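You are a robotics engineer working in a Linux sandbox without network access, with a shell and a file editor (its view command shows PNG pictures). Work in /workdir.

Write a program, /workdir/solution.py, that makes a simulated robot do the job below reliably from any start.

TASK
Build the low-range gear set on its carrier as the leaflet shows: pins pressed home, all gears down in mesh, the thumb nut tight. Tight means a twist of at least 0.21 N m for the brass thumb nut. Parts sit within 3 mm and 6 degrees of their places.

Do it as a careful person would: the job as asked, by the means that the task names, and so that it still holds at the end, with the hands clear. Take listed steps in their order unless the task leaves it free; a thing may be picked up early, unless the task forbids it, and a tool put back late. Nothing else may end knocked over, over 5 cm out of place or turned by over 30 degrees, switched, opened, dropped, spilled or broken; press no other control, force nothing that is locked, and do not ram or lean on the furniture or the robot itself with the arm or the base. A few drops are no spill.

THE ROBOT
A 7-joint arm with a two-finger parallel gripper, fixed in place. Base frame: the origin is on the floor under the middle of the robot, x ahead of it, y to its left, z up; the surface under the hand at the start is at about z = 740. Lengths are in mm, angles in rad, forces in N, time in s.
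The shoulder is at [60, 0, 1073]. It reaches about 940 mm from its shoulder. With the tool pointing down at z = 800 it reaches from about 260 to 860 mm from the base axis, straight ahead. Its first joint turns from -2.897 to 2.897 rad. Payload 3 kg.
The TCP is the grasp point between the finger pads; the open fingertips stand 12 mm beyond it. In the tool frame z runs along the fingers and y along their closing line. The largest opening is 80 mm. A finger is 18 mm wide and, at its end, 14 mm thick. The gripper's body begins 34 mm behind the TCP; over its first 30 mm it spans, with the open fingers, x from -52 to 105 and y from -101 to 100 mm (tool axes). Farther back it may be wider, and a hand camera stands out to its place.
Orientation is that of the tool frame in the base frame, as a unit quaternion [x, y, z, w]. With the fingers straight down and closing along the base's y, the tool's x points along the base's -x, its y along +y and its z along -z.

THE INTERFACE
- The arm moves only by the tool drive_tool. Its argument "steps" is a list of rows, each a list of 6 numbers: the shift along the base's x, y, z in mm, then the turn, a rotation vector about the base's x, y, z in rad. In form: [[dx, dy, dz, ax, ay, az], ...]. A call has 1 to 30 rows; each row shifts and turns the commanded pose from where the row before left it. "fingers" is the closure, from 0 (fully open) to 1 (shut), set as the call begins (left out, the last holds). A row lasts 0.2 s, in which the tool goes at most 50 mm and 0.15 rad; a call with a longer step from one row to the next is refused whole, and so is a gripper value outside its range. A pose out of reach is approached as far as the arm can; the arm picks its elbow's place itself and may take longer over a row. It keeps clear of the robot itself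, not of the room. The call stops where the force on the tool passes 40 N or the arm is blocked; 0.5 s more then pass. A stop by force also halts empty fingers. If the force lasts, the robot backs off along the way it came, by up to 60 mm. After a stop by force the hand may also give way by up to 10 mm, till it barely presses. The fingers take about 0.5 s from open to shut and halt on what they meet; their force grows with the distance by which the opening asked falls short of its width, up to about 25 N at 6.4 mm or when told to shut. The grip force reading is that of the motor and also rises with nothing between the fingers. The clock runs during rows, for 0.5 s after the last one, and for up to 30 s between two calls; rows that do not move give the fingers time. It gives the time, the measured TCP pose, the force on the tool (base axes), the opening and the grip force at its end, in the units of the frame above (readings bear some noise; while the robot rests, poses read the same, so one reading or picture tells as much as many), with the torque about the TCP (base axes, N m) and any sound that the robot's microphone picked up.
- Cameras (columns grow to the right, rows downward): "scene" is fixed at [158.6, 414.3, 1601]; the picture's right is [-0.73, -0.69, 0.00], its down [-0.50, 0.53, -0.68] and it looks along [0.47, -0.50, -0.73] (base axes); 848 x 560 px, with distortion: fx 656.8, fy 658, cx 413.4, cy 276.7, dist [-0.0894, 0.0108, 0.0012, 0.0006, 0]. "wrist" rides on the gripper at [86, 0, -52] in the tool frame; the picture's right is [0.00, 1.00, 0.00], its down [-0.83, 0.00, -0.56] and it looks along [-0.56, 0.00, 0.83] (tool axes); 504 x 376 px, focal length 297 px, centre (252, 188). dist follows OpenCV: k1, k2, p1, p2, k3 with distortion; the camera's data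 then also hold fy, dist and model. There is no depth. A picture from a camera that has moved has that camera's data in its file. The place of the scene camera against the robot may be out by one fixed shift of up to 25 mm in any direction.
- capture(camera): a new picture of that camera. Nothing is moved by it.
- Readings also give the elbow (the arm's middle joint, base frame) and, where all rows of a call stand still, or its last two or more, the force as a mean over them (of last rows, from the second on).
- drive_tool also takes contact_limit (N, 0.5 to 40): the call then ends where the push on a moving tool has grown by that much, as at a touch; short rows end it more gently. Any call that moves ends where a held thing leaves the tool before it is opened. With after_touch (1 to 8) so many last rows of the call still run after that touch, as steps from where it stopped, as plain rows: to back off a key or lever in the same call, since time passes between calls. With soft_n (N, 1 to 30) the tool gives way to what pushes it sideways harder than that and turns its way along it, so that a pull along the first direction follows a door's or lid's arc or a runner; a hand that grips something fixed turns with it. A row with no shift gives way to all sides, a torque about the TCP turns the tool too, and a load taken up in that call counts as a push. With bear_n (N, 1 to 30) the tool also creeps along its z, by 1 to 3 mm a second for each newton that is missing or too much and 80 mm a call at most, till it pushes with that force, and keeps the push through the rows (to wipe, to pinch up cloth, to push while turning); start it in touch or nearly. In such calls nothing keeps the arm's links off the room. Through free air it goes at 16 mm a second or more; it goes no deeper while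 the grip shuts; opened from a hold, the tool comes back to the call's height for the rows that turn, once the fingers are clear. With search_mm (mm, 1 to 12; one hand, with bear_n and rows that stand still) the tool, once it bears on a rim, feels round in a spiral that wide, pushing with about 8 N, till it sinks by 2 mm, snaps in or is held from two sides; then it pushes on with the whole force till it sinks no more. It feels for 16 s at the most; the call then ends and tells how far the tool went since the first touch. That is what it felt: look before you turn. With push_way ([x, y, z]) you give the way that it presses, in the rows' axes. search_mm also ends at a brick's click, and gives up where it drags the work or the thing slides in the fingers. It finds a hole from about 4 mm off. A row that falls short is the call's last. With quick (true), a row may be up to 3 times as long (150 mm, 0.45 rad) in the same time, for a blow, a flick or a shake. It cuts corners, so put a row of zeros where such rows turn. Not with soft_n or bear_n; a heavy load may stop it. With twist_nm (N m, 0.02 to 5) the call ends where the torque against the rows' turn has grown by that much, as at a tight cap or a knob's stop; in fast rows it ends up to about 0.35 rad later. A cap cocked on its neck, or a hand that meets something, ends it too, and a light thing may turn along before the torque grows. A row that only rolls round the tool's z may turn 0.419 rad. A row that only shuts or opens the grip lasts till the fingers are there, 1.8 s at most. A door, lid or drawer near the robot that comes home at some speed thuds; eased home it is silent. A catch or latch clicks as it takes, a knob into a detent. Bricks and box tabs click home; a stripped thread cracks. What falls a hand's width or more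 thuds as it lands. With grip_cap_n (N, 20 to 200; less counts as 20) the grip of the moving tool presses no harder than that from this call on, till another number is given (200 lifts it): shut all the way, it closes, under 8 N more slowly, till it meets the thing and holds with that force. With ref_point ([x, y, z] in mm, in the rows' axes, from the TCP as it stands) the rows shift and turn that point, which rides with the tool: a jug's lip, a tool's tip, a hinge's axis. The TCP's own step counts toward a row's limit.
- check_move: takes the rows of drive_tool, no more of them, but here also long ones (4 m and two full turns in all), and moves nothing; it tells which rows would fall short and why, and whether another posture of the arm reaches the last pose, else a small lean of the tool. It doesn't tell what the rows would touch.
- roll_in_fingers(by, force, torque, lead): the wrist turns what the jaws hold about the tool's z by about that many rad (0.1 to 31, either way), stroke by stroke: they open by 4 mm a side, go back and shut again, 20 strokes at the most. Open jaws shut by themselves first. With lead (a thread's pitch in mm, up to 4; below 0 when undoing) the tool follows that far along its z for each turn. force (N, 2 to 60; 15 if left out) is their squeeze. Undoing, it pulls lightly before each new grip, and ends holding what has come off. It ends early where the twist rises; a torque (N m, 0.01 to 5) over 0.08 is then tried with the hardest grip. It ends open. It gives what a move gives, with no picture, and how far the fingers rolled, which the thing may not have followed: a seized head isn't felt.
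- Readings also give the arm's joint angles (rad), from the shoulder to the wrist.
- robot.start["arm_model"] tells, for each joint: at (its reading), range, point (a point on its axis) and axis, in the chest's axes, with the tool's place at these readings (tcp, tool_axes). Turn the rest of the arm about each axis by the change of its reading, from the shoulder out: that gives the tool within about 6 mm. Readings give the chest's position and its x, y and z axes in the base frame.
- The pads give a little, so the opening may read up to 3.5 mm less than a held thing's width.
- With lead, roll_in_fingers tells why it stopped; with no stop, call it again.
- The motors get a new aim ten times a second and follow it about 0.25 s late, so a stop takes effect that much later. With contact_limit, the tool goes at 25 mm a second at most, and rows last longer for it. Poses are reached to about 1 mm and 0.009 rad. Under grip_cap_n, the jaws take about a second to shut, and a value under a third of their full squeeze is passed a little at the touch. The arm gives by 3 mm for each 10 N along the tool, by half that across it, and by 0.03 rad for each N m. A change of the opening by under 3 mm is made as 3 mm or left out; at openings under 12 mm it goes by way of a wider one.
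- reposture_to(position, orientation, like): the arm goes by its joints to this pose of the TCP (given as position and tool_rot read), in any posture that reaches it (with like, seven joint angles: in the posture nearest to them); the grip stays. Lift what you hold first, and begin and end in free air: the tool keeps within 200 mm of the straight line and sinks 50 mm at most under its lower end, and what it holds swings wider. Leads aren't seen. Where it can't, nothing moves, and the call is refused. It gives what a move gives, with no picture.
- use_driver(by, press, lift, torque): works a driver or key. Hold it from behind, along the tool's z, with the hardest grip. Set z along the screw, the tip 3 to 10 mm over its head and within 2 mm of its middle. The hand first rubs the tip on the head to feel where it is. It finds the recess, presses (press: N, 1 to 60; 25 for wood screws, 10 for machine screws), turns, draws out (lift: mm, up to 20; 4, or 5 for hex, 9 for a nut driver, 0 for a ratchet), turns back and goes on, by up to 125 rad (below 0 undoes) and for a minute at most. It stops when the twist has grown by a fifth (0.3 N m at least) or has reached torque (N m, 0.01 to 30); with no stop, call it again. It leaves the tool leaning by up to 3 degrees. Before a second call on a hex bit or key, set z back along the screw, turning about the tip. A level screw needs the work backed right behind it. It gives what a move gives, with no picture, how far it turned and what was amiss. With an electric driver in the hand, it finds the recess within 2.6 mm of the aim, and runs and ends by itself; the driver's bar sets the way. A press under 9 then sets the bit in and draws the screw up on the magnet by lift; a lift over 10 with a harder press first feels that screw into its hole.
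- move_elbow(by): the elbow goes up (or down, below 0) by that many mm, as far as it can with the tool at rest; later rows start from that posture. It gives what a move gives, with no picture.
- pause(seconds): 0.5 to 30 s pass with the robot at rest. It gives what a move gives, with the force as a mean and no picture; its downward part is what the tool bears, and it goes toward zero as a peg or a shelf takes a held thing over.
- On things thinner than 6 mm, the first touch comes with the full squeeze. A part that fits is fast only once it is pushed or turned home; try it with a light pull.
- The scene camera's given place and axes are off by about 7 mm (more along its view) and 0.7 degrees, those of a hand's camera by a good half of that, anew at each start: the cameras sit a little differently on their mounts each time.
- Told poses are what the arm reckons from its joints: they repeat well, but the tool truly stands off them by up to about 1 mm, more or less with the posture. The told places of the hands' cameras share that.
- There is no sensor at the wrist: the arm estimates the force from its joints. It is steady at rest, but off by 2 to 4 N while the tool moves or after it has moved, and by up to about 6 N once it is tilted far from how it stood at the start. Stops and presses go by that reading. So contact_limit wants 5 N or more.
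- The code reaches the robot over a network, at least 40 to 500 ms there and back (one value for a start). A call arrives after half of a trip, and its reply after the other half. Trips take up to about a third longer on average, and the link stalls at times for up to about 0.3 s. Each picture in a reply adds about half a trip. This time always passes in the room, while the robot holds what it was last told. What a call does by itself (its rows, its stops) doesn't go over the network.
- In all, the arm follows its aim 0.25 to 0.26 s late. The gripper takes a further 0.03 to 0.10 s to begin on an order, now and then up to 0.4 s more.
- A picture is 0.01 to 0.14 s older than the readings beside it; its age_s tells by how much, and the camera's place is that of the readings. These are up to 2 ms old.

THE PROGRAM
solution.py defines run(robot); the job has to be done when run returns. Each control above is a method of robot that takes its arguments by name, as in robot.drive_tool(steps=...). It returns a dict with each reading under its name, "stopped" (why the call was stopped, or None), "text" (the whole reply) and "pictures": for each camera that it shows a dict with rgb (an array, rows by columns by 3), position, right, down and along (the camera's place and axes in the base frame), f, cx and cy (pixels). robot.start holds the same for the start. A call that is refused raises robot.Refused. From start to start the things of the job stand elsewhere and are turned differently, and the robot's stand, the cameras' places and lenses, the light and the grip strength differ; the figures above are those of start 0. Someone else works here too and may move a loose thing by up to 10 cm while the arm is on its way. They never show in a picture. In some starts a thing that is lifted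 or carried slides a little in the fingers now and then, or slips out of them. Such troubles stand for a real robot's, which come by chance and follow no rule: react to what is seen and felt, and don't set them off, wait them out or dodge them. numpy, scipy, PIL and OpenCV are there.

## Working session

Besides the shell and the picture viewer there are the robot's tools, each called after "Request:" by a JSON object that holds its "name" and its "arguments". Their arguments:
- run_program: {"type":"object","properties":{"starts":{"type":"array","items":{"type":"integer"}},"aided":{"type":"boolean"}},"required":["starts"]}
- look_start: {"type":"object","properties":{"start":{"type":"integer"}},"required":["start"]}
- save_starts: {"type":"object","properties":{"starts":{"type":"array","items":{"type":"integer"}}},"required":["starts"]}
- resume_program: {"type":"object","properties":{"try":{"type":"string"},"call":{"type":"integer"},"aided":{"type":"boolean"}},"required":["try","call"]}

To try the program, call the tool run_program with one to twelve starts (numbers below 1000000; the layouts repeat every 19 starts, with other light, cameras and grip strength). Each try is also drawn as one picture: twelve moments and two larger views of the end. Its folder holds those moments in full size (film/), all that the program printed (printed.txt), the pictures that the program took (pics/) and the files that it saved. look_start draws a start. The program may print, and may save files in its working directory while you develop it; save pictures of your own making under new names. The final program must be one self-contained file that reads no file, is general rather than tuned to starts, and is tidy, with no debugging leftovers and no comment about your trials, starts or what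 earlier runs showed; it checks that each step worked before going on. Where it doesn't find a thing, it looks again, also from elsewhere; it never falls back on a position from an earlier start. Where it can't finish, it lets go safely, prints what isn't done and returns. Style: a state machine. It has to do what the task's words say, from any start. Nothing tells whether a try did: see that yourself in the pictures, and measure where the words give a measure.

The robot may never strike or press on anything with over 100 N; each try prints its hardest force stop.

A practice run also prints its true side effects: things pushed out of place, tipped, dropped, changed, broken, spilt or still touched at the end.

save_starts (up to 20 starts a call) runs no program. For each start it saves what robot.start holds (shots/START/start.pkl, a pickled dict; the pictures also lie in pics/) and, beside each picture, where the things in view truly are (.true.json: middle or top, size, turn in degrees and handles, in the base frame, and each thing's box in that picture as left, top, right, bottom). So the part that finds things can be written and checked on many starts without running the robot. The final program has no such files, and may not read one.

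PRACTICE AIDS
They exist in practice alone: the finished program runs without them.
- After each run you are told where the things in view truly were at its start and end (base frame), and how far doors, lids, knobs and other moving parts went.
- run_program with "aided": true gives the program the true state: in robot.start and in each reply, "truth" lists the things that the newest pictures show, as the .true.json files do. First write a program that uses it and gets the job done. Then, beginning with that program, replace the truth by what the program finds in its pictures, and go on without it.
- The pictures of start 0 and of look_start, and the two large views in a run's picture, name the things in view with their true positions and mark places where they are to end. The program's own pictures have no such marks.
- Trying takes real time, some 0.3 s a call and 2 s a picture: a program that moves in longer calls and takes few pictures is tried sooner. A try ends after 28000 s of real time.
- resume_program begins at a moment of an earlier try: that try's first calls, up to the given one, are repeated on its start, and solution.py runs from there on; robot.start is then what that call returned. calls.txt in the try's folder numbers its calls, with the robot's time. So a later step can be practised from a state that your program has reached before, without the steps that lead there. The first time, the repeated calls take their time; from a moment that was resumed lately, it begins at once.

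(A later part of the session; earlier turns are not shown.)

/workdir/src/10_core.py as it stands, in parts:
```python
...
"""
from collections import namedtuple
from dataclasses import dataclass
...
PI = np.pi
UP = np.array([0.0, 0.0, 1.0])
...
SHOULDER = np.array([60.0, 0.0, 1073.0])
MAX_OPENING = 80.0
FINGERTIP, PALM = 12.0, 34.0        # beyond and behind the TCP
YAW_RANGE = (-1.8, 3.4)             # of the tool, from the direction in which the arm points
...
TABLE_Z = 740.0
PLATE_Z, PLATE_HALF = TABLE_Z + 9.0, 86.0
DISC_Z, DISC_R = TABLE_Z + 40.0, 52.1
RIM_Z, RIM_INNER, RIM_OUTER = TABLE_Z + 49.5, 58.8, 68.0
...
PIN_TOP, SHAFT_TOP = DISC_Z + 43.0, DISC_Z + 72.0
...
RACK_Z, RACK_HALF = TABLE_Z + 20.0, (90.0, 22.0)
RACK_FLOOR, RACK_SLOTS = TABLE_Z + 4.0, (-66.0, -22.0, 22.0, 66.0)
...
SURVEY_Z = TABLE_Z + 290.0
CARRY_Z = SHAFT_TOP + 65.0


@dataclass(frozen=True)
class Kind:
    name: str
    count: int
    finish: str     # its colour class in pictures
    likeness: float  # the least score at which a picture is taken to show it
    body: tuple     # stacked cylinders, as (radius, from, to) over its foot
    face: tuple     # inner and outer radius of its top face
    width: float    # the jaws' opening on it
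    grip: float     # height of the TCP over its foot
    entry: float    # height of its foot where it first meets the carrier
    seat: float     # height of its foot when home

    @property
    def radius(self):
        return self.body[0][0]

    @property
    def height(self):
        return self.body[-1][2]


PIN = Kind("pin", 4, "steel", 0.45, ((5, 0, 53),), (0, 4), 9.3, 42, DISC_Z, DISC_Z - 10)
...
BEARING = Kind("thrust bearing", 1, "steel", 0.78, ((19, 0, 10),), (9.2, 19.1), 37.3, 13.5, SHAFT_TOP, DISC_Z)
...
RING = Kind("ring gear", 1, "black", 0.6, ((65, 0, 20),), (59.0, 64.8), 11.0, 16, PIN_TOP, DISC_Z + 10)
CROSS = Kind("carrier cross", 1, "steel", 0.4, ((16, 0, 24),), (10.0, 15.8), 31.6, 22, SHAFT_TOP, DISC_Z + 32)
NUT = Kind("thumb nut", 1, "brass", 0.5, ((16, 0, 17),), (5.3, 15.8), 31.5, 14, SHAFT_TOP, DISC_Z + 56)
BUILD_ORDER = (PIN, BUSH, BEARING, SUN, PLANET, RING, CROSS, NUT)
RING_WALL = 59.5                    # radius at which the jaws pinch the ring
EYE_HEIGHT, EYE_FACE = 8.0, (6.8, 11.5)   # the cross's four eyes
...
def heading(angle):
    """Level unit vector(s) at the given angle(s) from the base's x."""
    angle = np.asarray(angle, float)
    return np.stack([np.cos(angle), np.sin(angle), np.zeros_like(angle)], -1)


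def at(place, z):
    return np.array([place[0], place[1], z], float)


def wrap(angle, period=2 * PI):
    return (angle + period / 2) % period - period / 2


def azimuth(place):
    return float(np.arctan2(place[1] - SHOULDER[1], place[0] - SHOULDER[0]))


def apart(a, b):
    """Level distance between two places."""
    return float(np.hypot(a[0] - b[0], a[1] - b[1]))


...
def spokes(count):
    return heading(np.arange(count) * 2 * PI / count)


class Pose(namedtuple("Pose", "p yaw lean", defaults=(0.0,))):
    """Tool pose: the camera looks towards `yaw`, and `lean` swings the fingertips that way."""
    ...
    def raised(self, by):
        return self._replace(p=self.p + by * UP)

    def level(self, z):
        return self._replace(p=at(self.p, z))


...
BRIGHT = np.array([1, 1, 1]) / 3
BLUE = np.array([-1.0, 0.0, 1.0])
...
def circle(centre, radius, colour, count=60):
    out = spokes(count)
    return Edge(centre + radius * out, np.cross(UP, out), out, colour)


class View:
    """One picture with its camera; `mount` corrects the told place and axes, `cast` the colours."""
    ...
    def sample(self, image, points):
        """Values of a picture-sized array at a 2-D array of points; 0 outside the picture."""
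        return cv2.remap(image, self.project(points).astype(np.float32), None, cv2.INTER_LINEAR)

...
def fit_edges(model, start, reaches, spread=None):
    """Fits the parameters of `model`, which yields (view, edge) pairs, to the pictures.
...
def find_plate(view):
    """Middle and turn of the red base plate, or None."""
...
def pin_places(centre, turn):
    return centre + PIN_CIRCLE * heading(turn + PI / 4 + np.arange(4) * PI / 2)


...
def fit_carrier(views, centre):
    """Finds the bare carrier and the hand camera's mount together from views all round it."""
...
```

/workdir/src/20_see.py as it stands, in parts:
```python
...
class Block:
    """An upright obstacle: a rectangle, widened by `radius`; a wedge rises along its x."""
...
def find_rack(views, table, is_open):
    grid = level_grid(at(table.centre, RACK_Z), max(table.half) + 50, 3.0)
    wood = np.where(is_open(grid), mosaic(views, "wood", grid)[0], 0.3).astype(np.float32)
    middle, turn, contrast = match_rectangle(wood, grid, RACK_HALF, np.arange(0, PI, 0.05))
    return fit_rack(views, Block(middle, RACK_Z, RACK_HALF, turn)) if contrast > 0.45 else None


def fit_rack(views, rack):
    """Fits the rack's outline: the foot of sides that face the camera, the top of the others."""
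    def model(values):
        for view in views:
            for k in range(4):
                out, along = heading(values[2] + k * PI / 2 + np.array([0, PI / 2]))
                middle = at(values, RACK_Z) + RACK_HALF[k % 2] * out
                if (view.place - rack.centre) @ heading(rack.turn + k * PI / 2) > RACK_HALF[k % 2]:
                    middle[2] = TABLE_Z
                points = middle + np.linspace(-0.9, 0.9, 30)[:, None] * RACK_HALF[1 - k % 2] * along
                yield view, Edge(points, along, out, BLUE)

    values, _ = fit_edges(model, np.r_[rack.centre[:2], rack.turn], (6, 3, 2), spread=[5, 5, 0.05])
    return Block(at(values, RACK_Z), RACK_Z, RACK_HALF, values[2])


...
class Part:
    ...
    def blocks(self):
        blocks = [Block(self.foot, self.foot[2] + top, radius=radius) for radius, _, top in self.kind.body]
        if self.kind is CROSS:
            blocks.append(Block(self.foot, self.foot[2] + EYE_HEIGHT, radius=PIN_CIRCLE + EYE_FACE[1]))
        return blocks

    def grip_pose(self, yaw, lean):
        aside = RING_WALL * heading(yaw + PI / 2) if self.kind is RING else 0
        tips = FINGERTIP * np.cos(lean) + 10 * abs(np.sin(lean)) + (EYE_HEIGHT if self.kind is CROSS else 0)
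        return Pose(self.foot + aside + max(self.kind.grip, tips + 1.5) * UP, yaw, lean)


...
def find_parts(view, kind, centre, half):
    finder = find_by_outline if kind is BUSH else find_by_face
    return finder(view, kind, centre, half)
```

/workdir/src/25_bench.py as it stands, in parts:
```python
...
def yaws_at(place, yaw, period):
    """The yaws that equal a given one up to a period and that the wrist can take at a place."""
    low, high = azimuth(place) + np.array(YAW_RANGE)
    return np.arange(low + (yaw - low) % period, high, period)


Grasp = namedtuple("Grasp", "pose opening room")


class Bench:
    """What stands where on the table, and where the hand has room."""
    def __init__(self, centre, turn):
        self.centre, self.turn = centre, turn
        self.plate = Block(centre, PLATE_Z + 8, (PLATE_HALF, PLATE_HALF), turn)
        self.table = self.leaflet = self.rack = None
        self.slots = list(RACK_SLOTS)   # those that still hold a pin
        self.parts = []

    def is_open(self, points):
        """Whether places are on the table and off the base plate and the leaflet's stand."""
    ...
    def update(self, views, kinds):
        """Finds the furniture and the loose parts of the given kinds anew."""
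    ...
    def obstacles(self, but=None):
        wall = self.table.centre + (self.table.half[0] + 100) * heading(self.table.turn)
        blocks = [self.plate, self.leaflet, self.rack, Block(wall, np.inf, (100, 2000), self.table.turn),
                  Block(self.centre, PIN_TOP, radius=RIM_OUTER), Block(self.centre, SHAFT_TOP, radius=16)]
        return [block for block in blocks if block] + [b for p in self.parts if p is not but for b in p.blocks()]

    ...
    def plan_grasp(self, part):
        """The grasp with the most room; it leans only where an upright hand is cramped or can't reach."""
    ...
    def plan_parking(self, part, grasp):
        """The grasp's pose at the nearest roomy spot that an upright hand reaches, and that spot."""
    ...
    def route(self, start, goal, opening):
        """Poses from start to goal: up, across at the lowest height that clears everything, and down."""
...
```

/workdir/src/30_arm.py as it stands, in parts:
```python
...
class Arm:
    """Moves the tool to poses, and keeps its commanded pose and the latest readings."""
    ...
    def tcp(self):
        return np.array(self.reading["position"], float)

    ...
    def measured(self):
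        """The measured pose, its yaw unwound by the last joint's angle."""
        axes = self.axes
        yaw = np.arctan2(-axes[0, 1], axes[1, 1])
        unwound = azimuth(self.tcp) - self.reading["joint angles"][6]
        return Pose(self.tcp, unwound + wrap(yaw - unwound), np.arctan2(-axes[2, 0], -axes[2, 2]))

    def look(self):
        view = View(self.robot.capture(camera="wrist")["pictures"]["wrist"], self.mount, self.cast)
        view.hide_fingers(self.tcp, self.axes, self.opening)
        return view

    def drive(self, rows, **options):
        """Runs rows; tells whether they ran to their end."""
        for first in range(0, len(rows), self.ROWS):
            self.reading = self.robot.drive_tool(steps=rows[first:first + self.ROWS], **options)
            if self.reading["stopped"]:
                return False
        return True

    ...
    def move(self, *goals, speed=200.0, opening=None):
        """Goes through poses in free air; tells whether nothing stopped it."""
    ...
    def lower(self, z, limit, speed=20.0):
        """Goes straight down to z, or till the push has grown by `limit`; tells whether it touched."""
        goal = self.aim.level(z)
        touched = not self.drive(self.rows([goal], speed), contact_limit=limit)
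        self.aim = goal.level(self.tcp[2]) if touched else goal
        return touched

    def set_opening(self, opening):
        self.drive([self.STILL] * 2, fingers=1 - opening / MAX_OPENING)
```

View /workdir/v/a.png

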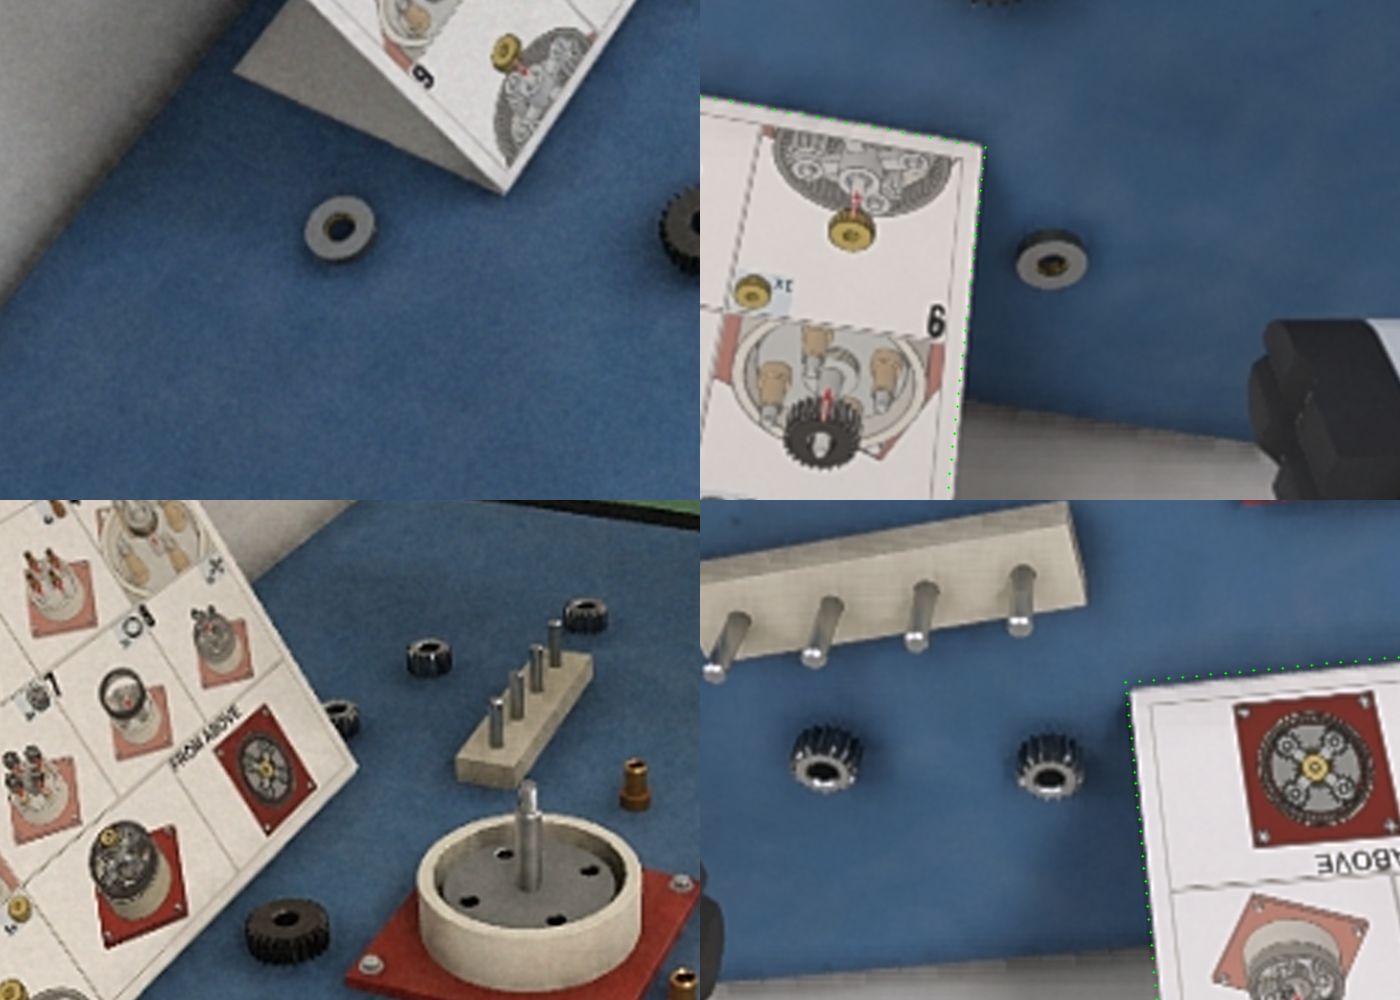

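```bash
cd /workdir && python3 - <<'EOF'
p='/workdir/src/25_bench.py'; s=open(p).read()
s=s.replace("Block(centre, PLATE_Z + 8, (PLATE_HALF","Block(centre, PLATE_Z, (PLATE_HALF")
s=s.replace('''                  Block(self.centre, PIN_TOP, radius=RIM_OUTER), Block(self.centre, SHAFT_TOP, radius=16)]
''','''                  Block(self.centre, RIM_Z, radius=RIM_OUTER), Block(self.centre, SHAFT_TOP, radius=10)]
        blocks += [Block(self.centre + BOLT_CIRCLE * way, PLATE_Z + 7, radius=9)
                   for way in heading(self.turn + PI / 4 + np.arange(4) * PI / 2)]
''')
s=s.replace("[b for p in self.parts if p is not but for b in p.blocks()]","[\n            block for part in self.parts + self.fitted if part is not but for block in part.blocks()]")
s=s.replace("        self.parts = []\n\n","        self.parts, self.fitted = [], []\n\n")
open(p,'w').write(s)
p='/workdir/src/10_core.py'; s=open(p).read()
s=s.replace("PLATE_Z, PLATE_HALF = TABLE_Z + 9.0, 86.0","PLATE_Z, PLATE_HALF, BOLT_CIRCLE = TABLE_Z + 9.0, 86.0, 102.0")
open(p,'w').write(s)
p='/workdir/src/20_see.py'; s=open(p).read()
s=s.replace("return fit_rack(views, Block(middle, RACK_Z, RACK_HALF, turn)) if","return fit_rack(views, Block(middle, RACK_Z, RACK_HALF, turn))[0] if")
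s=s.replace('''    values, _ = fit_edges(model, np.r_[rack.centre[:2], rack.turn], (6, 3, 2), spread=[5, 5, 0.05])
    return Block(at(values, RACK_Z), RACK_Z, RACK_HALF, values[2])''','''    values, share = fit_edges(model, np.r_[rack.centre[:2], rack.turn], (10, 6, 3, 2), spread=[5, 5, 0.05])
    return Block(at(values, RACK_Z), RACK_Z, RACK_HALF, values[2]), share''')
s+='''

def face_edges(view, kind, foot, turn):
    """The edges of an upright part that fix its place best."""
    top = foot + kind.height * UP
    if kind is RING:
        edge = circle(top, kind.face[1], BLUE, 90)
        edge.points[edge.outward @ (view.place - foot) > kind.radius, 2] = foot[2]
        return [edge]
    if kind is BEARING:
        return [circle(top, kind.face[0], BRIGHT, 40), circle(top, kind.face[1], -BRIGHT, 60)]
    edges = [circle(top - 0.7 * UP, kind.bore, BRIGHT, 40)]
    if kind is CROSS:
        edges += [circle(eye, EYE_FACE[1], -BRIGHT, 30) for eye in pin_places(foot + EYE_HEIGHT * UP, turn)]
    return edges


def refine(view, part):
    """Fits a part's place to its edges in a close view."""
    def model(values):
        return [(view, edge) for edge in face_edges(view, part.kind, at(values, part.foot[2]), values[2])]

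    values, share = fit_edges(model, np.r_[part.foot[:2], part.turn], (5, 3, 2), spread=[3, 3, 0.05])
    if share > 0.4 and apart(values, part.foot) < 4:
        part.foot, part.turn = at(values, part.foot[2]), values[2]
'''
open(p,'w').write(s)
p='/workdir/src/10_core.py'; s=open(p).read()
s=s.replace('''    @property
    def height(self):''','''    @property
    def bore(self):
        return 8.1 if self.face[0] > 8 else 5.2

    @property
    def height(self):''')
open(p,'w').write(s)
EOF
cat >> src/30_arm.py <<'EOF'

    def feel_in(self, force):
        """Feels round for the hole under the held part and pushes it in."""
        self.drive([self.STILL] * 3, bear_n=force, search_mm=4)
        self.aim = self.measured()

    def screw(self, torque):
        """Screws the nut between the open jaws down; tells whether it met that torque."""
        self.reading = self.robot.roll_in_fingers(by=20, lead=NUT_PITCH, torque=torque)
        self.aim = self.measured()
        return "torque asked" in (self.reading["stopped"] or "")
EOF
sed -i 's/^RING_WALL = 59.5 .*/&\nNUT_PITCH, NUT_TORQUE = 1.5, 0.35   # mm a turn, N m/' src/10_core.py
cat > src/40_job.py <<'EOF'


# ---------------------------------------------------------------- the job

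class Stuck(Exception):
    """The job can't go on."""


class Job:
    """The state machine: each state is a method that returns the next one."""

    def __init__(self, robot):
        self.robot = robot
        self.arm = Arm(robot)
        self.todo = [kind for kind in BUILD_ORDER for _ in range(kind.count)]
        self.tries = Counter()
        self.bench = self.part = self.grasp = self.hold = self.target = None

    def count_try(self, what, most):
        key = (what, len(self.todo))
        self.tries[key] += 1
        if self.tries[key] > most:
            raise Stuck(f"too many tries to {what}")

    def travel(self, goal, opening=None):
        up, over, goal = self.bench.route(self.arm.aim, goal, opening or self.arm.opening)
        return self.arm.move(up, speed=120) and self.arm.move(over, goal, opening=opening)

    def holding(self):
        return abs(self.arm.opening - self.part.kind.width) < 3

    def locate_carrier(self):
        arm = self.arm
        centre, _ = find_plate(View(self.robot.start["pictures"]["scene"]))
        towards = azimuth(centre)
        arm.move(Pose(at(centre - 100 * heading(towards), SURVEY_Z), towards))
        views = [arm.look()]
        centre, _ = find_plate(views[0])
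        for yaw in towards + np.array([-1.5, 0.0, 1.5, 3.0]):
            arm.move(Pose(at(centre, SHAFT_TOP + 30), yaw))
            views.append(arm.look())
        centre, turn, arm.mount, share = fit_carrier(views, centre)
        grey = np.median([view.sample(view.rgb, (centre + 25 * spokes(60))[None]) for view in views], (0, 1, 2))
        arm.cast = grey / grey.mean()
        self.bench = Bench(centre, turn)
        return self.survey

    def survey(self):
        self.count_try("find the parts", 4)
        arm, towards = self.arm, azimuth(self.bench.centre)
        arm.move(arm.aim.level(SURVEY_Z))
        views = []
        for distance, swing in SURVEY_STOPS:
            arm.move(Pose(at(SHOULDER + distance * heading(towards + swing), SURVEY_Z), towards + swing),
                     opening=MAX_OPENING)
            views.append(arm.look())
        self.bench.update(views, set(self.todo))
        return self.choose

    def choose(self):
        if not self.todo:
            return self.finish
        plans = [(part, self.bench.plan_grasp(part)) for part in self.bench.parts if part.kind is self.todo[0]]
        plans = [(part, grasp) for part, grasp in plans if grasp]
        if not plans:
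            return self.survey
        self.part, self.grasp = max(plans, key=lambda plan: min(plan[1].room, 10) - 20 * abs(plan[1].pose.lean))
        return self.sight

    def sight(self):
        self.count_try("sight the part", 10)
        arm, bench, part, kind = self.arm, self.bench, self.part, self.part.kind
        self.travel(self.grasp.pose.raised(95 if kind is RING else 50), self.grasp.opening)
        view = arm.look()
        if part.slot is not None:
            rack, share = fit_rack([view], bench.rack)
            if share < 0.3:
                return self.survey
            part.foot = at(rack.centre + part.slot * heading(rack.turn), RACK_FLOOR)
        else:
            seen = [p for p in find_parts(view, kind, part.foot, 20)
                    if p.score > kind.likeness and apart(p.foot, part.foot) < 12]
            if not seen:
                return self.survey
            part.foot, part.turn = seen[0].foot, seen[0].turn
            refine(view, part)
        self.grasp = self.grasp._replace(pose=part.grip_pose(*self.grasp.pose[1:]))
        return self.pick

    def pick(self):
        arm, part, pose = self.arm, self.part, self.grasp.pose
        arm.move(pose.raised(30), speed=120)
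        if arm.lower(pose.p[2], 8) and arm.tcp[2] > pose.p[2] + 3:
            return self.survey
        arm.set_opening(0)
        if not self.holding():
            arm.set_opening(self.grasp.opening)
            return self.survey
        offset = (part.foot - arm.tcp) @ arm.axes
        offset[1] = -RING_WALL if part.kind is RING else 0.0
        self.hold = Hold(offset, part.turn - arm.measured().yaw)
        if part.slot is not None:
            self.bench.slots.remove(part.slot)
        self.bench.parts.remove(part)
        arm.move(pose.raised(30), speed=60)
        return self.park if pose.lean else self.carry

    def park(self):
        arm = self.arm
        pose, spot = self.bench.plan_parking(self.part, self.grasp)
        self.travel(pose.raised(10))
        if not self.holding():
            return self.lost
        arm.lower(pose.p[2] - 1, 6, 12)
        arm.set_opening(self.grasp.opening)
        self.bench.parts.append(Part(self.part.kind, spot, self.hold.turn + pose.yaw))
        return self.choose

    def lost(self):
        return self.survey

    def fitting_pose(self, z):
        """The pose that holds the part over its place with its foot at height z."""
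        bench, kind, now = self.bench, self.part.kind, self.arm.aim.yaw
        middle = azimuth(self.target) + np.mean(YAW_RANGE)
        if kind.count > 1:
            outward = np.arctan2(*(self.target - bench.centre)[1::-1])
            yaw = middle + np.clip(wrap(outward - middle), *(YAW_RANGE - np.mean(YAW_RANGE)))
        elif kind is NUT:
            yaw = middle
        else:
            yaws = yaws_at(self.target, bench.turn - (self.hold.turn if kind is CROSS else 0), PI / 2)
            yaw = yaws[np.abs(yaws - (middle + now) / 2).argmin()]
        pose = Pose(at(self.target, z), yaw)
        return pose._replace(p=pose.p - pose.axes @ self.hold.offset)

    def carry(self):
        bench, kind = self.bench, self.part.kind
        places = pin_places(bench.centre, bench.turn) if kind.count > 1 else [bench.centre]
        self.target = at(places[self.todo.count(kind) - 1], kind.seat)
        self.travel(self.fitting_pose(kind.entry + 12))
        return self.fit if self.holding() else self.lost

    def fit(self):
        arm, kind = self.arm, self.part.kind
        grip = self.hold.offset[2]
        lowest = kind.seat + grip - 1.5
        if kind.count == 1:
            lowest = max(lowest, SHAFT_TOP - PALM + 1.5)
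        enough = SHAFT_TOP + grip - 3 if kind is NUT else lowest + 3.5
        force = 28 if kind is PIN else 10
        for _ in range(3):
            arm.lower(lowest, force, 15)
            if arm.tcp[2] < enough:
                break
            arm.feel_in(force)
            if arm.tcp[2] < enough:
                break
        arm.set_opening(kind.width + 9)
        return self.tighten if kind is NUT else self.check_seat

    def check_seat(self):
        arm, kind = self.arm, self.part.kind
        arm.move(arm.aim.level(SHAFT_TOP + 25), speed=100)
        self.bench.fitted.append(Part(kind, self.target))
        self.todo.pop(0)
        return self.choose

    def tighten(self):
        self.count_try("tighten the nut", 6)
        arm = self.arm
        arm.move(Pose(at(self.target, arm.tcp[2]), arm.aim.yaw))
        return self.check_seat if arm.screw(NUT_TORQUE) else self.tighten

    def finish(self):
        self.arm.move(self.arm.aim.level(SURVEY_Z))

    def run(self):
        state = self.locate_carrier
        try:
            while state:
                state = state()
        except Stuck as why:
            print(why)


def run(robot):
    Job(robot).run()
EOF
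python3 - <<'EOF'
p='/workdir/src/10_core.py'; s=open(p).read()
s=s.replace("from collections import namedtuple","from collections import Counter, namedtuple")
s=s.replace("CARRY_Z = SHAFT_TOP + 65.0\n","CARRY_Z = SHAFT_TOP + 65.0\n\n# Where the hand stops to look the table over: distance from the shoulder, and angle from the carrier.\nSURVEY_STOPS = ((330, -0.75), (330, 0.0), (330, 0.75), (580, 0.66), (580, 0.22), (580, -0.22), (580, -0.66))\n")
open(p,'w').write(s)
p='/workdir/src/25_bench.py'; s=open(p).read()
s=s.replace('Grasp = namedtuple("Grasp", "pose opening room")','Grasp = namedtuple("Grasp", "pose opening room")\nHold = namedtuple("Hold", "offset turn")    # a held part\'s foot in the tool frame, and its turn from the yaw')
open(p,'w').write(s)
EOF
cat > spy.py <<'EOF'

import pickle as _pk, time as _tm, traceback as _tb
np.set_printoptions(precision=1, suppress=True, linewidth=200)
EXTRA = True
class Spy:
    def __init__(s, r):
        s._r = r; s.start = r.start; s.Refused = r.Refused; s.log = []; s.tag = ''; s.info = {}; s._add('start', {}, r.start)
    def _add(s, name, kw, rep):
        d = {k: v for k, v in rep.items() if k != 'pictures'}
        d['pictures'] = {c: {**p, 'rgb': cv2.imencode('.png', np.asarray(p['rgb']))[1]} for c, p in rep.get('pictures', {}).items()}
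        d['info'] = _pk.loads(_pk.dumps(s.info))
        s.log.append((name, s.tag, kw, d))
        if name != 'start' and (rep.get('stopped') or 'heard' in rep.get('text', '')):
            print('      #%d' % (len(s.log) - 1), {k: v for k, v in kw.items() if k != 'steps'}, rep['position'], rep['contact_force'], rep['grip_width'], str(rep['stopped'])[:70], rep.get('heard', ''))
    def __getattr__(s, name):
        f = getattr(s._r, name)
        def g(**kw):
            rep = f(**kw); s._add(name, kw, rep); return rep
        return g
_NM = {'pin': 'planet pin', 'bush': 'bronze bush', 'thumb nut': 'brass thumb nut'}
def run(robot):
    spy = Spy(robot); job = Job(spy); state = job.locate_carrier; arm = job.arm
    def info():
        spy.info = dict(mount=arm.mount, cast=arm.cast, kind=job.part and job.part.kind.name, foot=job.part and job.part.foot, hold=job.hold and tuple(job.hold), target=job.target, centre=job.bench and job.bench.centre, turn=job.bench and job.bench.turn, left=len(job.todo))
    def snap(tag, ref, axes=np.eye(3)):
        info(); spy.tag = tag; r = spy.capture(camera='wrist'); n = _NM.get(job.part.kind.name, job.part.kind.name)
        T = sorted([t for t in r.get('truth') or [] if t['name'] == n], key=lambda t: np.linalg.norm(t['centre'] - ref))[:1]
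        for t in T: print('      truth', tag, (t['centre'] - ref - job.part.kind.height / 2 * UP) @ axes, 'tilt', t['tilt'])
    try:
        while state:
            name = spy.tag = state.__name__; info()
            print('%4.0f #%d' % (arm.reading['time_s'], len(spy.log) - 1), name, job.todo[0].name if job.todo else '', len(job.todo), *((job.part.foot, np.array([*job.grasp.pose[1:], job.grasp.room])) if name == 'pick' else (job.hold.offset, arm.opening) if name in ('carry', 'fit') else ()))
            state = state(); nxt = state and state.__name__
            if EXTRA:
                if name == 'pick' and nxt in ('carry', 'park'): snap('x_lifted', arm.tcp + arm.axes @ job.hold.offset, arm.axes)
                if nxt == 'fit': snap('x_over', arm.tcp + arm.axes @ job.hold.offset, arm.axes)
                if name == 'check_seat': snap('x_seated', job.target)
                if nxt == 'lost': snap('x_lost', at(arm.tcp, TABLE_Z)); spy.capture(camera='scene')
    except Exception: print(_tb.format_exc())
    finally:
        _pk.dump(spy.log, open('log.pkl', 'wb')); print(' ' * 3000)
EOF
cat > mk.sh <<'EOF'
cd /workdir; cat src/*.py spy.py > solution.py; python3 -c "import solution"
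EOF
sh mk.sh
```

```text
(no output)
```

Request:
{"name": "run_program", "arguments": {"starts": [0,2], "aided": true}}

```text
start 0: the program ran to its end; ended at 661 s after 317 calls; force stops 0; side effects: none; picture: runs/009_start0/film.png
truly, at the start (base frame, mm): bronze bush middle [613.0, -1.0, 756.0], turned -48.0 degrees; planet gear middle [551.0, -362.0, 750.0], turned -82.0 degrees; bronze bush middle [381.0, -489.0, 756.0], turned -157.0 degrees; planet gear middle [758.0, -387.0, 750.0], turned 75.0 degrees; bronze bush middle [700.0, -235.0, 756.0], turned -68.0 degrees; planet gear middle [517.0, -435.0, 750.0], turned -171.0 degrees; bronze bush middle [485.0, -271.0, 756.0], turned -154.0 degrees; planet gear middle [590.0, -524.0, 750.0], turned -164.0 degrees; thrust bearing middle [709.0, -84.0, 745.0], turned 118.0 degrees; sun gear middle [836.0, 193.0, 750.0], turned -79.0 degrees; ring gear middle [398.0, 2.0, 750.0], turned 122.0 degrees; carrier cross middle [599.0, 235.0, 752.0], turned 126.0 degrees; planet pin middle [654.0, -329.0, 770.0], turned -91.0 degrees; planet pin middle [653.0, -373.0, 770.0], turned -91.0 degrees; planet pin middle [652.0, -417.0, 770.0], turned -91.0 degrees; planet pin middle [652.0, -461.0, 770.0], turned -91.0 degrees
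truly, at the end (base frame, mm): planet gear middle [589.0, -102.0, 800.0], turned 10.0 degrees; planet gear middle [532.0, -102.0, 800.0], turned -124.0 degrees; bronze bush middle [531.0, -158.0, 796.0], turned 159.0 degrees; planet gear middle [588.0, -158.0, 800.0], turned -169.0 degrees; planet gear middle [532.0, -158.0, 800.0], turned 147.0 degrees; sun gear middle [560.0, -130.0, 800.0], turned -90.0 degrees; ring gear middle [560.0, -130.0, 800.0], turned 122.0 degrees; carrier cross middle [560.0, -130.0, 824.0], turned 88.0 degrees; planet pin middle [532.0, -101.0, 798.0], turned 77.0 degrees; planet pin middle [588.0, -158.0, 798.0], turned -87.0 degrees; planet pin middle [531.0, -158.0, 796.0], turned -177.0 degrees; planet pin middle [589.0, -102.0, 798.0], turned -3.0 degrees; brass thumb nut middle [560.0, -130.0, 844.0], turned 179.0 degrees; leaflet middle [862.0, -119.0, 873.0], turned -88.0 degrees; pin holder middle [653.0, -395.0, 750.0], turned -91.0 degrees

start 2: the program ran to its end; ended at 759 s after 311 calls; force stops 1, the hardest at 40 N; side effects: none; picture: runs/009_start2/film.png
truly, at the start (base frame, mm): bronze bush middle [606.0, -365.0, 756.0], turned 13.0 degrees; planet gear middle [579.0, -498.0, 750.0], turned -132.0 degrees; bronze bush middle [443.0, -501.0, 756.0], turned -169.0 degrees; planet gear middle [731.0, -334.0, 750.0], turned -17.0 degrees; bronze bush middle [520.0, -292.0, 756.0], turned -150.0 degrees; planet gear middle [444.0, -363.0, 750.0], turned 45.0 degrees; bronze bush middle [734.0, -161.0, 756.0], turned 113.0 degrees; planet gear middle [577.0, -310.0, 750.0], turned -57.0 degrees; thrust bearing middle [722.0, -78.0, 745.0], turned -41.0 degrees; sun gear middle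 [797.0, 204.0, 750.0], turned 134.0 degrees; ring gear middle [479.0, 42.0, 750.0], turned 133.0 degrees; carrier cross middle [526.0, 204.0, 752.0], turned 100.0 degrees; planet pin middle [670.0, -289.0, 770.0], turned -90.0 degrees; planet pin middle [670.0, -333.0, 770.0], turned -90.0 degrees; planet pin middle [670.0, -377.0, 770.0], turned -90.0 degrees; planet pin middle [670.0, -421.0, 770.0], turned -90.0 degrees
truly, at the end (base frame, mm): planet gear middle [531.0, -103.0, 800.0], turned 46.0 degrees; bronze bush middle [531.0, -158.0, 796.0], turned 119.0 degrees; planet gear middle [588.0, -101.0, 800.0], turned 40.0 degrees; planet gear middle [588.0, -158.0, 800.0], turned 38.0 degrees; planet gear middle [531.0, -157.0, 800.0], turned -147.0 degrees; sun gear middle [560.0, -130.0, 800.0], turned 147.0 degrees; ring gear middle [560.0, -128.0, 800.0], turned 129.0 degrees; carrier cross middle [560.0, -130.0, 824.0], turned 90.0 degrees; planet pin middle [588.0, -102.0, 798.0], turned -15.0 degrees; planet pin middle [531.0, -102.0, 796.0], turned 79.0 degrees; planet pin middle [531.0, -158.0, 798.0], turned -166.0 degrees; planet pin middle [588.0, -158.0, 798.0], turned -98.0 degrees; brass thumb nut middle [560.0, -130.0, 844.0], turned 28.0 degrees; leaflet middle [874.0, -126.0, 873.0], turned -89.0 degrees; pin holder middle [670.0, -355.0, 750.0], turned -90.0 degrees
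```

```bash
cd /workdir; grep -v -E "choose|check_seat|sight" runs/009_start0/printed.txt | cut -c1-150 | head -130
```

```text
   0 #0 locate_carrier pin 17
  15 #10 survey pin 17
  46 #28 pick pin 17 [ 651.4 -461.1  744. ] [-0.7  0.  11.5]
      truth x_lifted [-0.5 -0.3  0.4] tilt 0
  51 #33 carry pin 17 [ 0.3  0.  41.6] 9.4
      truth x_over [ 0.1 -0.3  1.1] tilt 0
  57 #36 fit pin 17 [ 0.3  0.  41.6] 9.4
      truth x_seated [-0.4  0.   1.5] tilt 0
  68 #43 pick pin 16 [ 652.7 -372.9  744. ] [-0.8  0.  11.5]
      truth x_lifted [ 0.3 -0.1 -0.3] tilt 0
  73 #48 carry pin 16 [ 0.4  0.  42.2] 9.4
      truth x_over [-0.1  0.3  0.4] tilt 0
  78 #51 fit pin 16 [ 0.4  0.  42.2] 9.4
      truth x_seated [-0.6  0.6  1.5] tilt 0
  88 #58 pick pin 15 [ 652.2 -417.1  744. ] [-0.6  0.  13.5]
      truth x_lifted [ 0.2  0.3 -0.5] tilt 0
  93 #63 carry pin 15 [ 0.7  0.  41.8] 9.4
      truth x_over [0.5 0.1 0.7] tilt 0
  99 #66 fit pin 15 [ 0.7  0.  41.8] 9.4
      #67 {'contact_limit': 28} [530.6, -159.2, 811.7] [-2.6, 1.9, 5.8] 9.4 None snap
      truth x_seated [-0.   0.8 -0.5] tilt 0
 109 #73 pick pin 14 [ 652.9 -329.   744. ] [-0.5  0.  14. ]
      truth x_lifted [-0.4  0.9  0.3] tilt 0
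 115 #78 carry pin 14 [-0.4  0.  42.1] 9.4
      truth x_over [ 1.2 -0.3  0.8] tilt 0
 122 #81 fit pin 14 [-0.4  0.  42.1] 9.4
      truth x_seated [0.2 0.2 1.5] tilt 0
 137 #89 pick bush 13 [613.3  -0.5 740. ] [-1.4  0.  10.4]
      truth x_lifted [-0.   0.8 -0.7] tilt 1
 142 #94 carry bush 13 [ 1.1  0.  25.6] 15.3
      truth x_over [-0.2  0.1  0.5] tilt 1
 149 #97 fit bush 13 [ 1.1  0.  25.6] 15.3
      truth x_seated [0.6 0.  0. ] tilt 0
 162 #104 pick bush 12 [ 380.  -488.8  740. ] [-1.  0. 20.]
      truth x_lifted [-0.4 -0.1  0. ] tilt 0
 168 #109 carry bush 12 [-0.1  0.  24.9] 15.3
      truth x_over [-0.7  0.   0.6] tilt 0
 173 #112 fit bush 12 [-0.1  0.  24.9] 15.3
      #113 {'contact_limit': 10} [588.3, -158.5, 805.0] [-1.6, 0.8, 0.0] 15.3 stopped in row 19: the force on the tool changed by as much as was ask 
      truth x_seated [0.4 0.6 0. ] tilt 0
 185 #119 pick bush 11 [ 698.8 -236.4  740. ] [ 0.2  0.  14.2]
      truth x_lifted [-1.6 -0.6 -0. ] tilt 0
 191 #124 carry bush 11 [ 0.5  0.  25.6] 15.5
      truth x_over [-1.1  1.  -0. ] tilt 1
 198 #127 fit bush 11 [ 0.5  0.  25.6] 15.5
      #128 {'contact_limit': 10} [532.4, -159.6, 847.0] [-0.6, -0.2, -0.6] 15.3 stopped in row 7: the force on the tool changed by as much as was aske
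      #129 {'bear_n': 10, 'search_mm': 4} [531.6, -158.0, 804.6] [0.1, -0.2, 0.5] 15.5 stopped in row 3: it sank and bears again, or is held from two 
      truth x_seated [-0.   0.8  0. ] tilt 0
 214 #135 pick bush 10 [ 484.2 -271.8  740. ] [ 0.4  0.  14.2]
      truth x_lifted [-1.8 -0.9 -0.1] tilt 0
 220 #140 carry bush 10 [-0.7  0.  25.3] 15.1
      truth x_over [-0.4 -0.4  0.5] tilt 0
 226 #143 fit bush 10 [-0.7  0.  25.3] 15.1
      #144 {'contact_limit': 10} [531.8, -103.1, 805.2] [0.9, -0.7, 0.1] 15.1 stopped in row 19: the force on the tool changed by as much as was ask 
      truth x_seated [-0.8  0.2  0. ] tilt 0
 241 #150 pick thrust bearing 9 [707.7 -84.6 740. ] [-0.5  0.   8. ]
      truth x_lifted [-0.2 -0.2  0.3] tilt 0
 247 #155 carry thrust bearing 9 [-0.3  0.  12.8] 37.4
      truth x_over [-1.  -0.6 -0.1] tilt 0
 251 #158 fit thrust bearing 9 [-0.3  0.  12.8] 37.4
      truth x_seated [-0.2  0.4  0. ] tilt 0
 262 #165 pick sun gear 8 [835.3 192.6 740. ] [-0.7  0.2 11.1]
      truth x_lifted [-1.2  0.4  0.2] tilt 0
 268 #170 park sun gear 8
 281 #177 pick sun gear 8 [723.2 251.5 740. ] [ 0.4  0.  18. ]
      truth x_lifted [-2.1 -0.1 -0.2] tilt 0
 286 #182 carry sun gear 8 [ 0.3  0.  17.9] 51.9
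      truth x_over [-1.9  0.2  0.6] tilt 1
 292 #185 fit sun gear 8 [ 0.3  0.  17.9] 51.9
      #186 {'contact_limit': 10} [559.6, -130.1, 844.2] [-0.2, 0.6, -2.6] 51.9 stopped in row 15: the force on the tool changed by as much as was ask 
      #187 {'bear_n': 10, 'search_mm': 4} [558.6, -130.2, 818.0] [0.2, 1.0, -1.9] 51.9 stopped in row 3: it sank and bears again, or is held from two 
      truth x_seated [-0.2  0.4  0. ] tilt 0
 306 #193 pick planet gear 7 [ 549.6 -362.   740. ] [-0.6  0.  14.5]
      truth x_lifted [-0.7  0.2 -0.2] tilt 0
 312 #198 carry planet gear 7 [ 0.4  0.  16.7] 35.5
      truth x_over [-0.6 -0.4  0.8] tilt 0
 317 #201 fit planet gear 7 [ 0.4  0.  16.7] 35.5
      #202 {'contact_limit': 10} [589.5, -101.6, 806.8] [-1.6, 0.7, 0.5] 35.7 stopped in row 16: the force on the tool changed by as much as was ask 
      truth x_seated [0.6 0.  0. ] tilt 0
 330 #208 pick planet gear 6 [ 515.5 -434.9  740. ] [-0.8  0.  15.5]
      truth x_lifted [-1.3  0.4  0.4] tilt 0
 335 #213 carry planet gear 6 [-0.   0.  16.7] 35.1
      truth x_over [-0.7  0.   0.4] tilt 0
 340 #216 fit planet gear 6 [-0.   0.  16.7] 35.1
      truth x_seated [0.4 0.6 0. ] tilt 0
 352 #223 pick planet gear 5 [ 589.7 -522.8  740. ] [-1.2  0.  10.7]
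      truth x_lifted [-0.7  0.5 -0.1] tilt 0
 358 #228 carry planet gear 5 [ 0.4  0.  16.1] 35.1
      truth x_over [0.1 0.6 0.2] tilt 0
 364 #231 fit planet gear 5 [ 0.4  0.  16.1] 35.1
      truth x_seated [-0.  -0.2  0. ] tilt 0
 381 #239 pick planet gear 4 [ 759.3 -387.7  740. ] [ 2.8 -0.2  7.4]
      truth x_lifted [-1.2  0.6 -0.3] tilt 0
 388 #244 park planet gear 4
 404 #251 pick planet gear 4 [ 560.7 -411.5  740. ] [-0.7  0.  15.5]
      truth x_lifted [-1.4  1.1  0. ] tilt 0
 410 #256 carry planet gear 4 [ 0.2  0.  15.9] 35.1
      truth x_over [-0.2  0.1  1. ] tilt 0
 418 #259 fit planet gear 4 [ 0.2  0.  15.9] 35.1
      #260 {'contact_limit': 10} [532.5, -101.2, 824.4] [-0.6, 1.8, -0.5] 35.1 stopped in row 12: the force on the tool changed by as much as was ask 
      #261 {'bear_n': 10, 'search_mm': 4} [529.7, -101.1, 806.3] [1.3, 0.8, 0.9] 35.1 stopped in row 3: it sank and bears again, or is held from two s
      truth x_seated [-0.8  0.2  0. ] tilt 0
 438 #267 pick ring gear 3 [397.9   1.9 740. ] [ 0.  0. 25.]
      truth x_lifted [ 0.1 -0.5  0.4] tilt 1
 444 #272 carry ring gear 3 [ -0.5 -59.5  15.3] 10.9
      truth x_over [-0.8  0.4  0.7] tilt 2
 449 #275 fit ring gear 3 [ -0.5 -59.5  15.3] 11.1
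      truth x_seated [-0.2  0.4  0. ] tilt 0
 458 #282 pick carrier cross 2 [598.1 233.3 740. ] [ 0.4  0.  19.5]
      truth x_lifted [-1.4 -0.2  0.2] tilt 0
 464 #287 carry carrier cross 2 [ 0.8  0.  21.6] 31.5
      truth x_over [-1.4  0.1  0.1] tilt 0
 469 #290 fit carrier cross 2 [ 0.8  0.  21.6] 31.5
      #291 {'contact_limit': 10} [560.4, -130.2, 840.4] [-3.4, 2.1, 1.0] 31.5 stopped in row 17: the force on the tool changed by as much as was ask 
      #292 {'bear_n': 10, 'search_mm': 4} [560.1, -129.7, 833.3] [0.4, 0.9, 0.9] 31.5 stopped in row 3: it sank and bears again, or is held from two s
      truth x_seated [-0.2  0.4  0. ] tilt 0
 483 #298 pick thumb nut 1 [600.7 116.1 740. ] [ 0.2  0.  24. ]
 489 #303 carry thumb nut 1 [-0.2  0.  13.7] 31.3
 493 #306 fit thumb nut 1 [-0.2  0.  13.7] 31.3
      #307 {'contact_limit': 10} [560.2, -129.6, 859.1] [-1.3, 0.8, 0.8] 31.3 stopped in row 9: the force on the tool changed by as much as was aske 
 496 #308 tighten thumb nut 1
 559 #310 tighten thumb nut 1
 621 #312 tighten thumb nut 1
      #314 {'by': 20, 'lead': 1.5, 'torque': 0.35} [559.6, -130.2, 851.7] [0.0, 1.0, -0.4] 48.5 the twist at the wrist rose to the torque asked for 
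 660 #316 finish  0
                                                                                                                                                      
```

```bash
cd /workdir && grep -E "^ +#|x_over| fit " runs/009_start2/printed.txt | cut -c1-190
```

```text
      truth x_over [-0.6  0.1 -0.2] tilt 0
  69 #36 fit pin 17 [-0.   0.  42.4] 9.2
      truth x_over [-1.1  0.5 -0.5] tilt 0
  96 #51 fit pin 16 [-0.1  0.  42.3] 9.2
      truth x_over [-0.6  0.5 -0.1] tilt 0
 125 #66 fit pin 15 [ 0.1  0.  41.8] 9.0
      #67 {'contact_limit': 28} [530.9, -101.1, 821.3] [0.4, 0.1, 0.6] 9.0 stopped in row 8: the force on the tool changed by as much as was aske 
      #68 {'bear_n': 28, 'search_mm': 4} [532.9, -102.6, 811.3] [-1.1, 0.8, 3.0] 9.2 stopped in row 3: it sank and bears again, or is held from two sides;  snap
      truth x_over [-0.1  0.5 -0.3] tilt 0
 160 #82 fit pin 14 [ 0.3  0.  41. ] 9.2
      truth x_over [-1.6  0.  -0.1] tilt 0
 186 #97 fit bush 13 [-0.9  0.  26.1] 15.2
      truth x_over [-1.3  0.3  0.1] tilt 0
 215 #112 fit bush 12 [-1.  0. 25.] 15.5
      truth x_over [-1.1  0.1  0.5] tilt 0
 246 #127 fit bush 11 [ 0.8  0.  25.8] 15.2
      #128 {'contact_limit': 10} [531.1, -101.4, 805.9] [2.0, -0.5, 5.4] 15.2 None pop
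      truth x_over [-1.2  0.1 -0.3] tilt 0
 276 #142 fit bush 10 [ 0.2  0.  25.4] 15.5
      truth x_over [-0.6 -0.2 -0.5] tilt 0
 305 #157 fit thrust bearing 9 [-0.2  0.  12.4] 37.0
      truth x_over [-1.4 -0.1  0.3] tilt 0
 369 #190 fit sun gear 8 [ 0.1  0.  17.2] 51.8
      truth x_over [-1.6  0.2 -0.8] tilt 0
 396 #205 fit planet gear 7 [ 0.5  0.  16.7] 35.5
      #206 {'contact_limit': 10} [590.3, -159.6, 821.6] [2.7, -1.1, 0.6] 35.5 stopped in row 14: the force on the tool changed by as much as was ask 
      #207 {'bear_n': 10, 'search_mm': 4} [590.9, -161.3, 817.9] [2.9, 1.6, 0.4] 35.5 stopped in row 3: it sank and bears again, or is held from two sides;  
      #208 {'contact_limit': 10} [590.9, -161.3, 818.0] [0.4, 2.1, 3.0] 35.5 stopped in row 4: the force on the tool changed by as much as was aske 
      #209 {'bear_n': 10, 'search_mm': 4} [589.0, -159.7, 807.6] [-0.3, 1.4, 1.3] 35.5 stopped in row 3: it sank and bears again, or is held from two sides;  
      truth x_over [-1.9  0.4 -0.6] tilt 0
 438 #223 fit planet gear 6 [-0.1  0.  16.3] 35.0
      truth x_over [-1.1  0.4  0.5] tilt 1
 469 #238 fit planet gear 5 [-0.2  0.  16. ] 35.5
      truth x_over [-1.1  0.1  0. ] tilt 0
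 498 #253 fit planet gear 4 [ 0.4  0.  17.1] 35.5
      truth x_over [-1.7  0.3  1.1] tilt 1
 524 #268 fit ring gear 3 [ -0.1 -59.5  16.2] 11.0
      truth x_over [-1.1  0.4  0.1] tilt 0
 550 #283 fit carrier cross 2 [-0.6  0.  22. ] 31.2
 578 #298 fit thumb nut 1 [-0.5  0.  12.7] 30.5
      #299 {'contact_limit': 10} [559.7, -129.9, 857.2] [-1.3, -1.2, 0.9] 30.8 stopped in row 10: the force on the tool changed by as much as was ask 
      #306 {'by': 20, 'lead': 1.5, 'torque': 0.35} [560.5, -128.4, 848.3] [0.2, 0.8, 0.1] 43.0 the force on the tool passed its limit at 40 N (the readings are from  
      #308 {'by': 20, 'lead': 1.5, 'torque': 0.35} [560.0, -129.6, 848.4] [0.7, -0.2, 0.0] 48.2 the twist at the wrist rose to the torque asked for 
```

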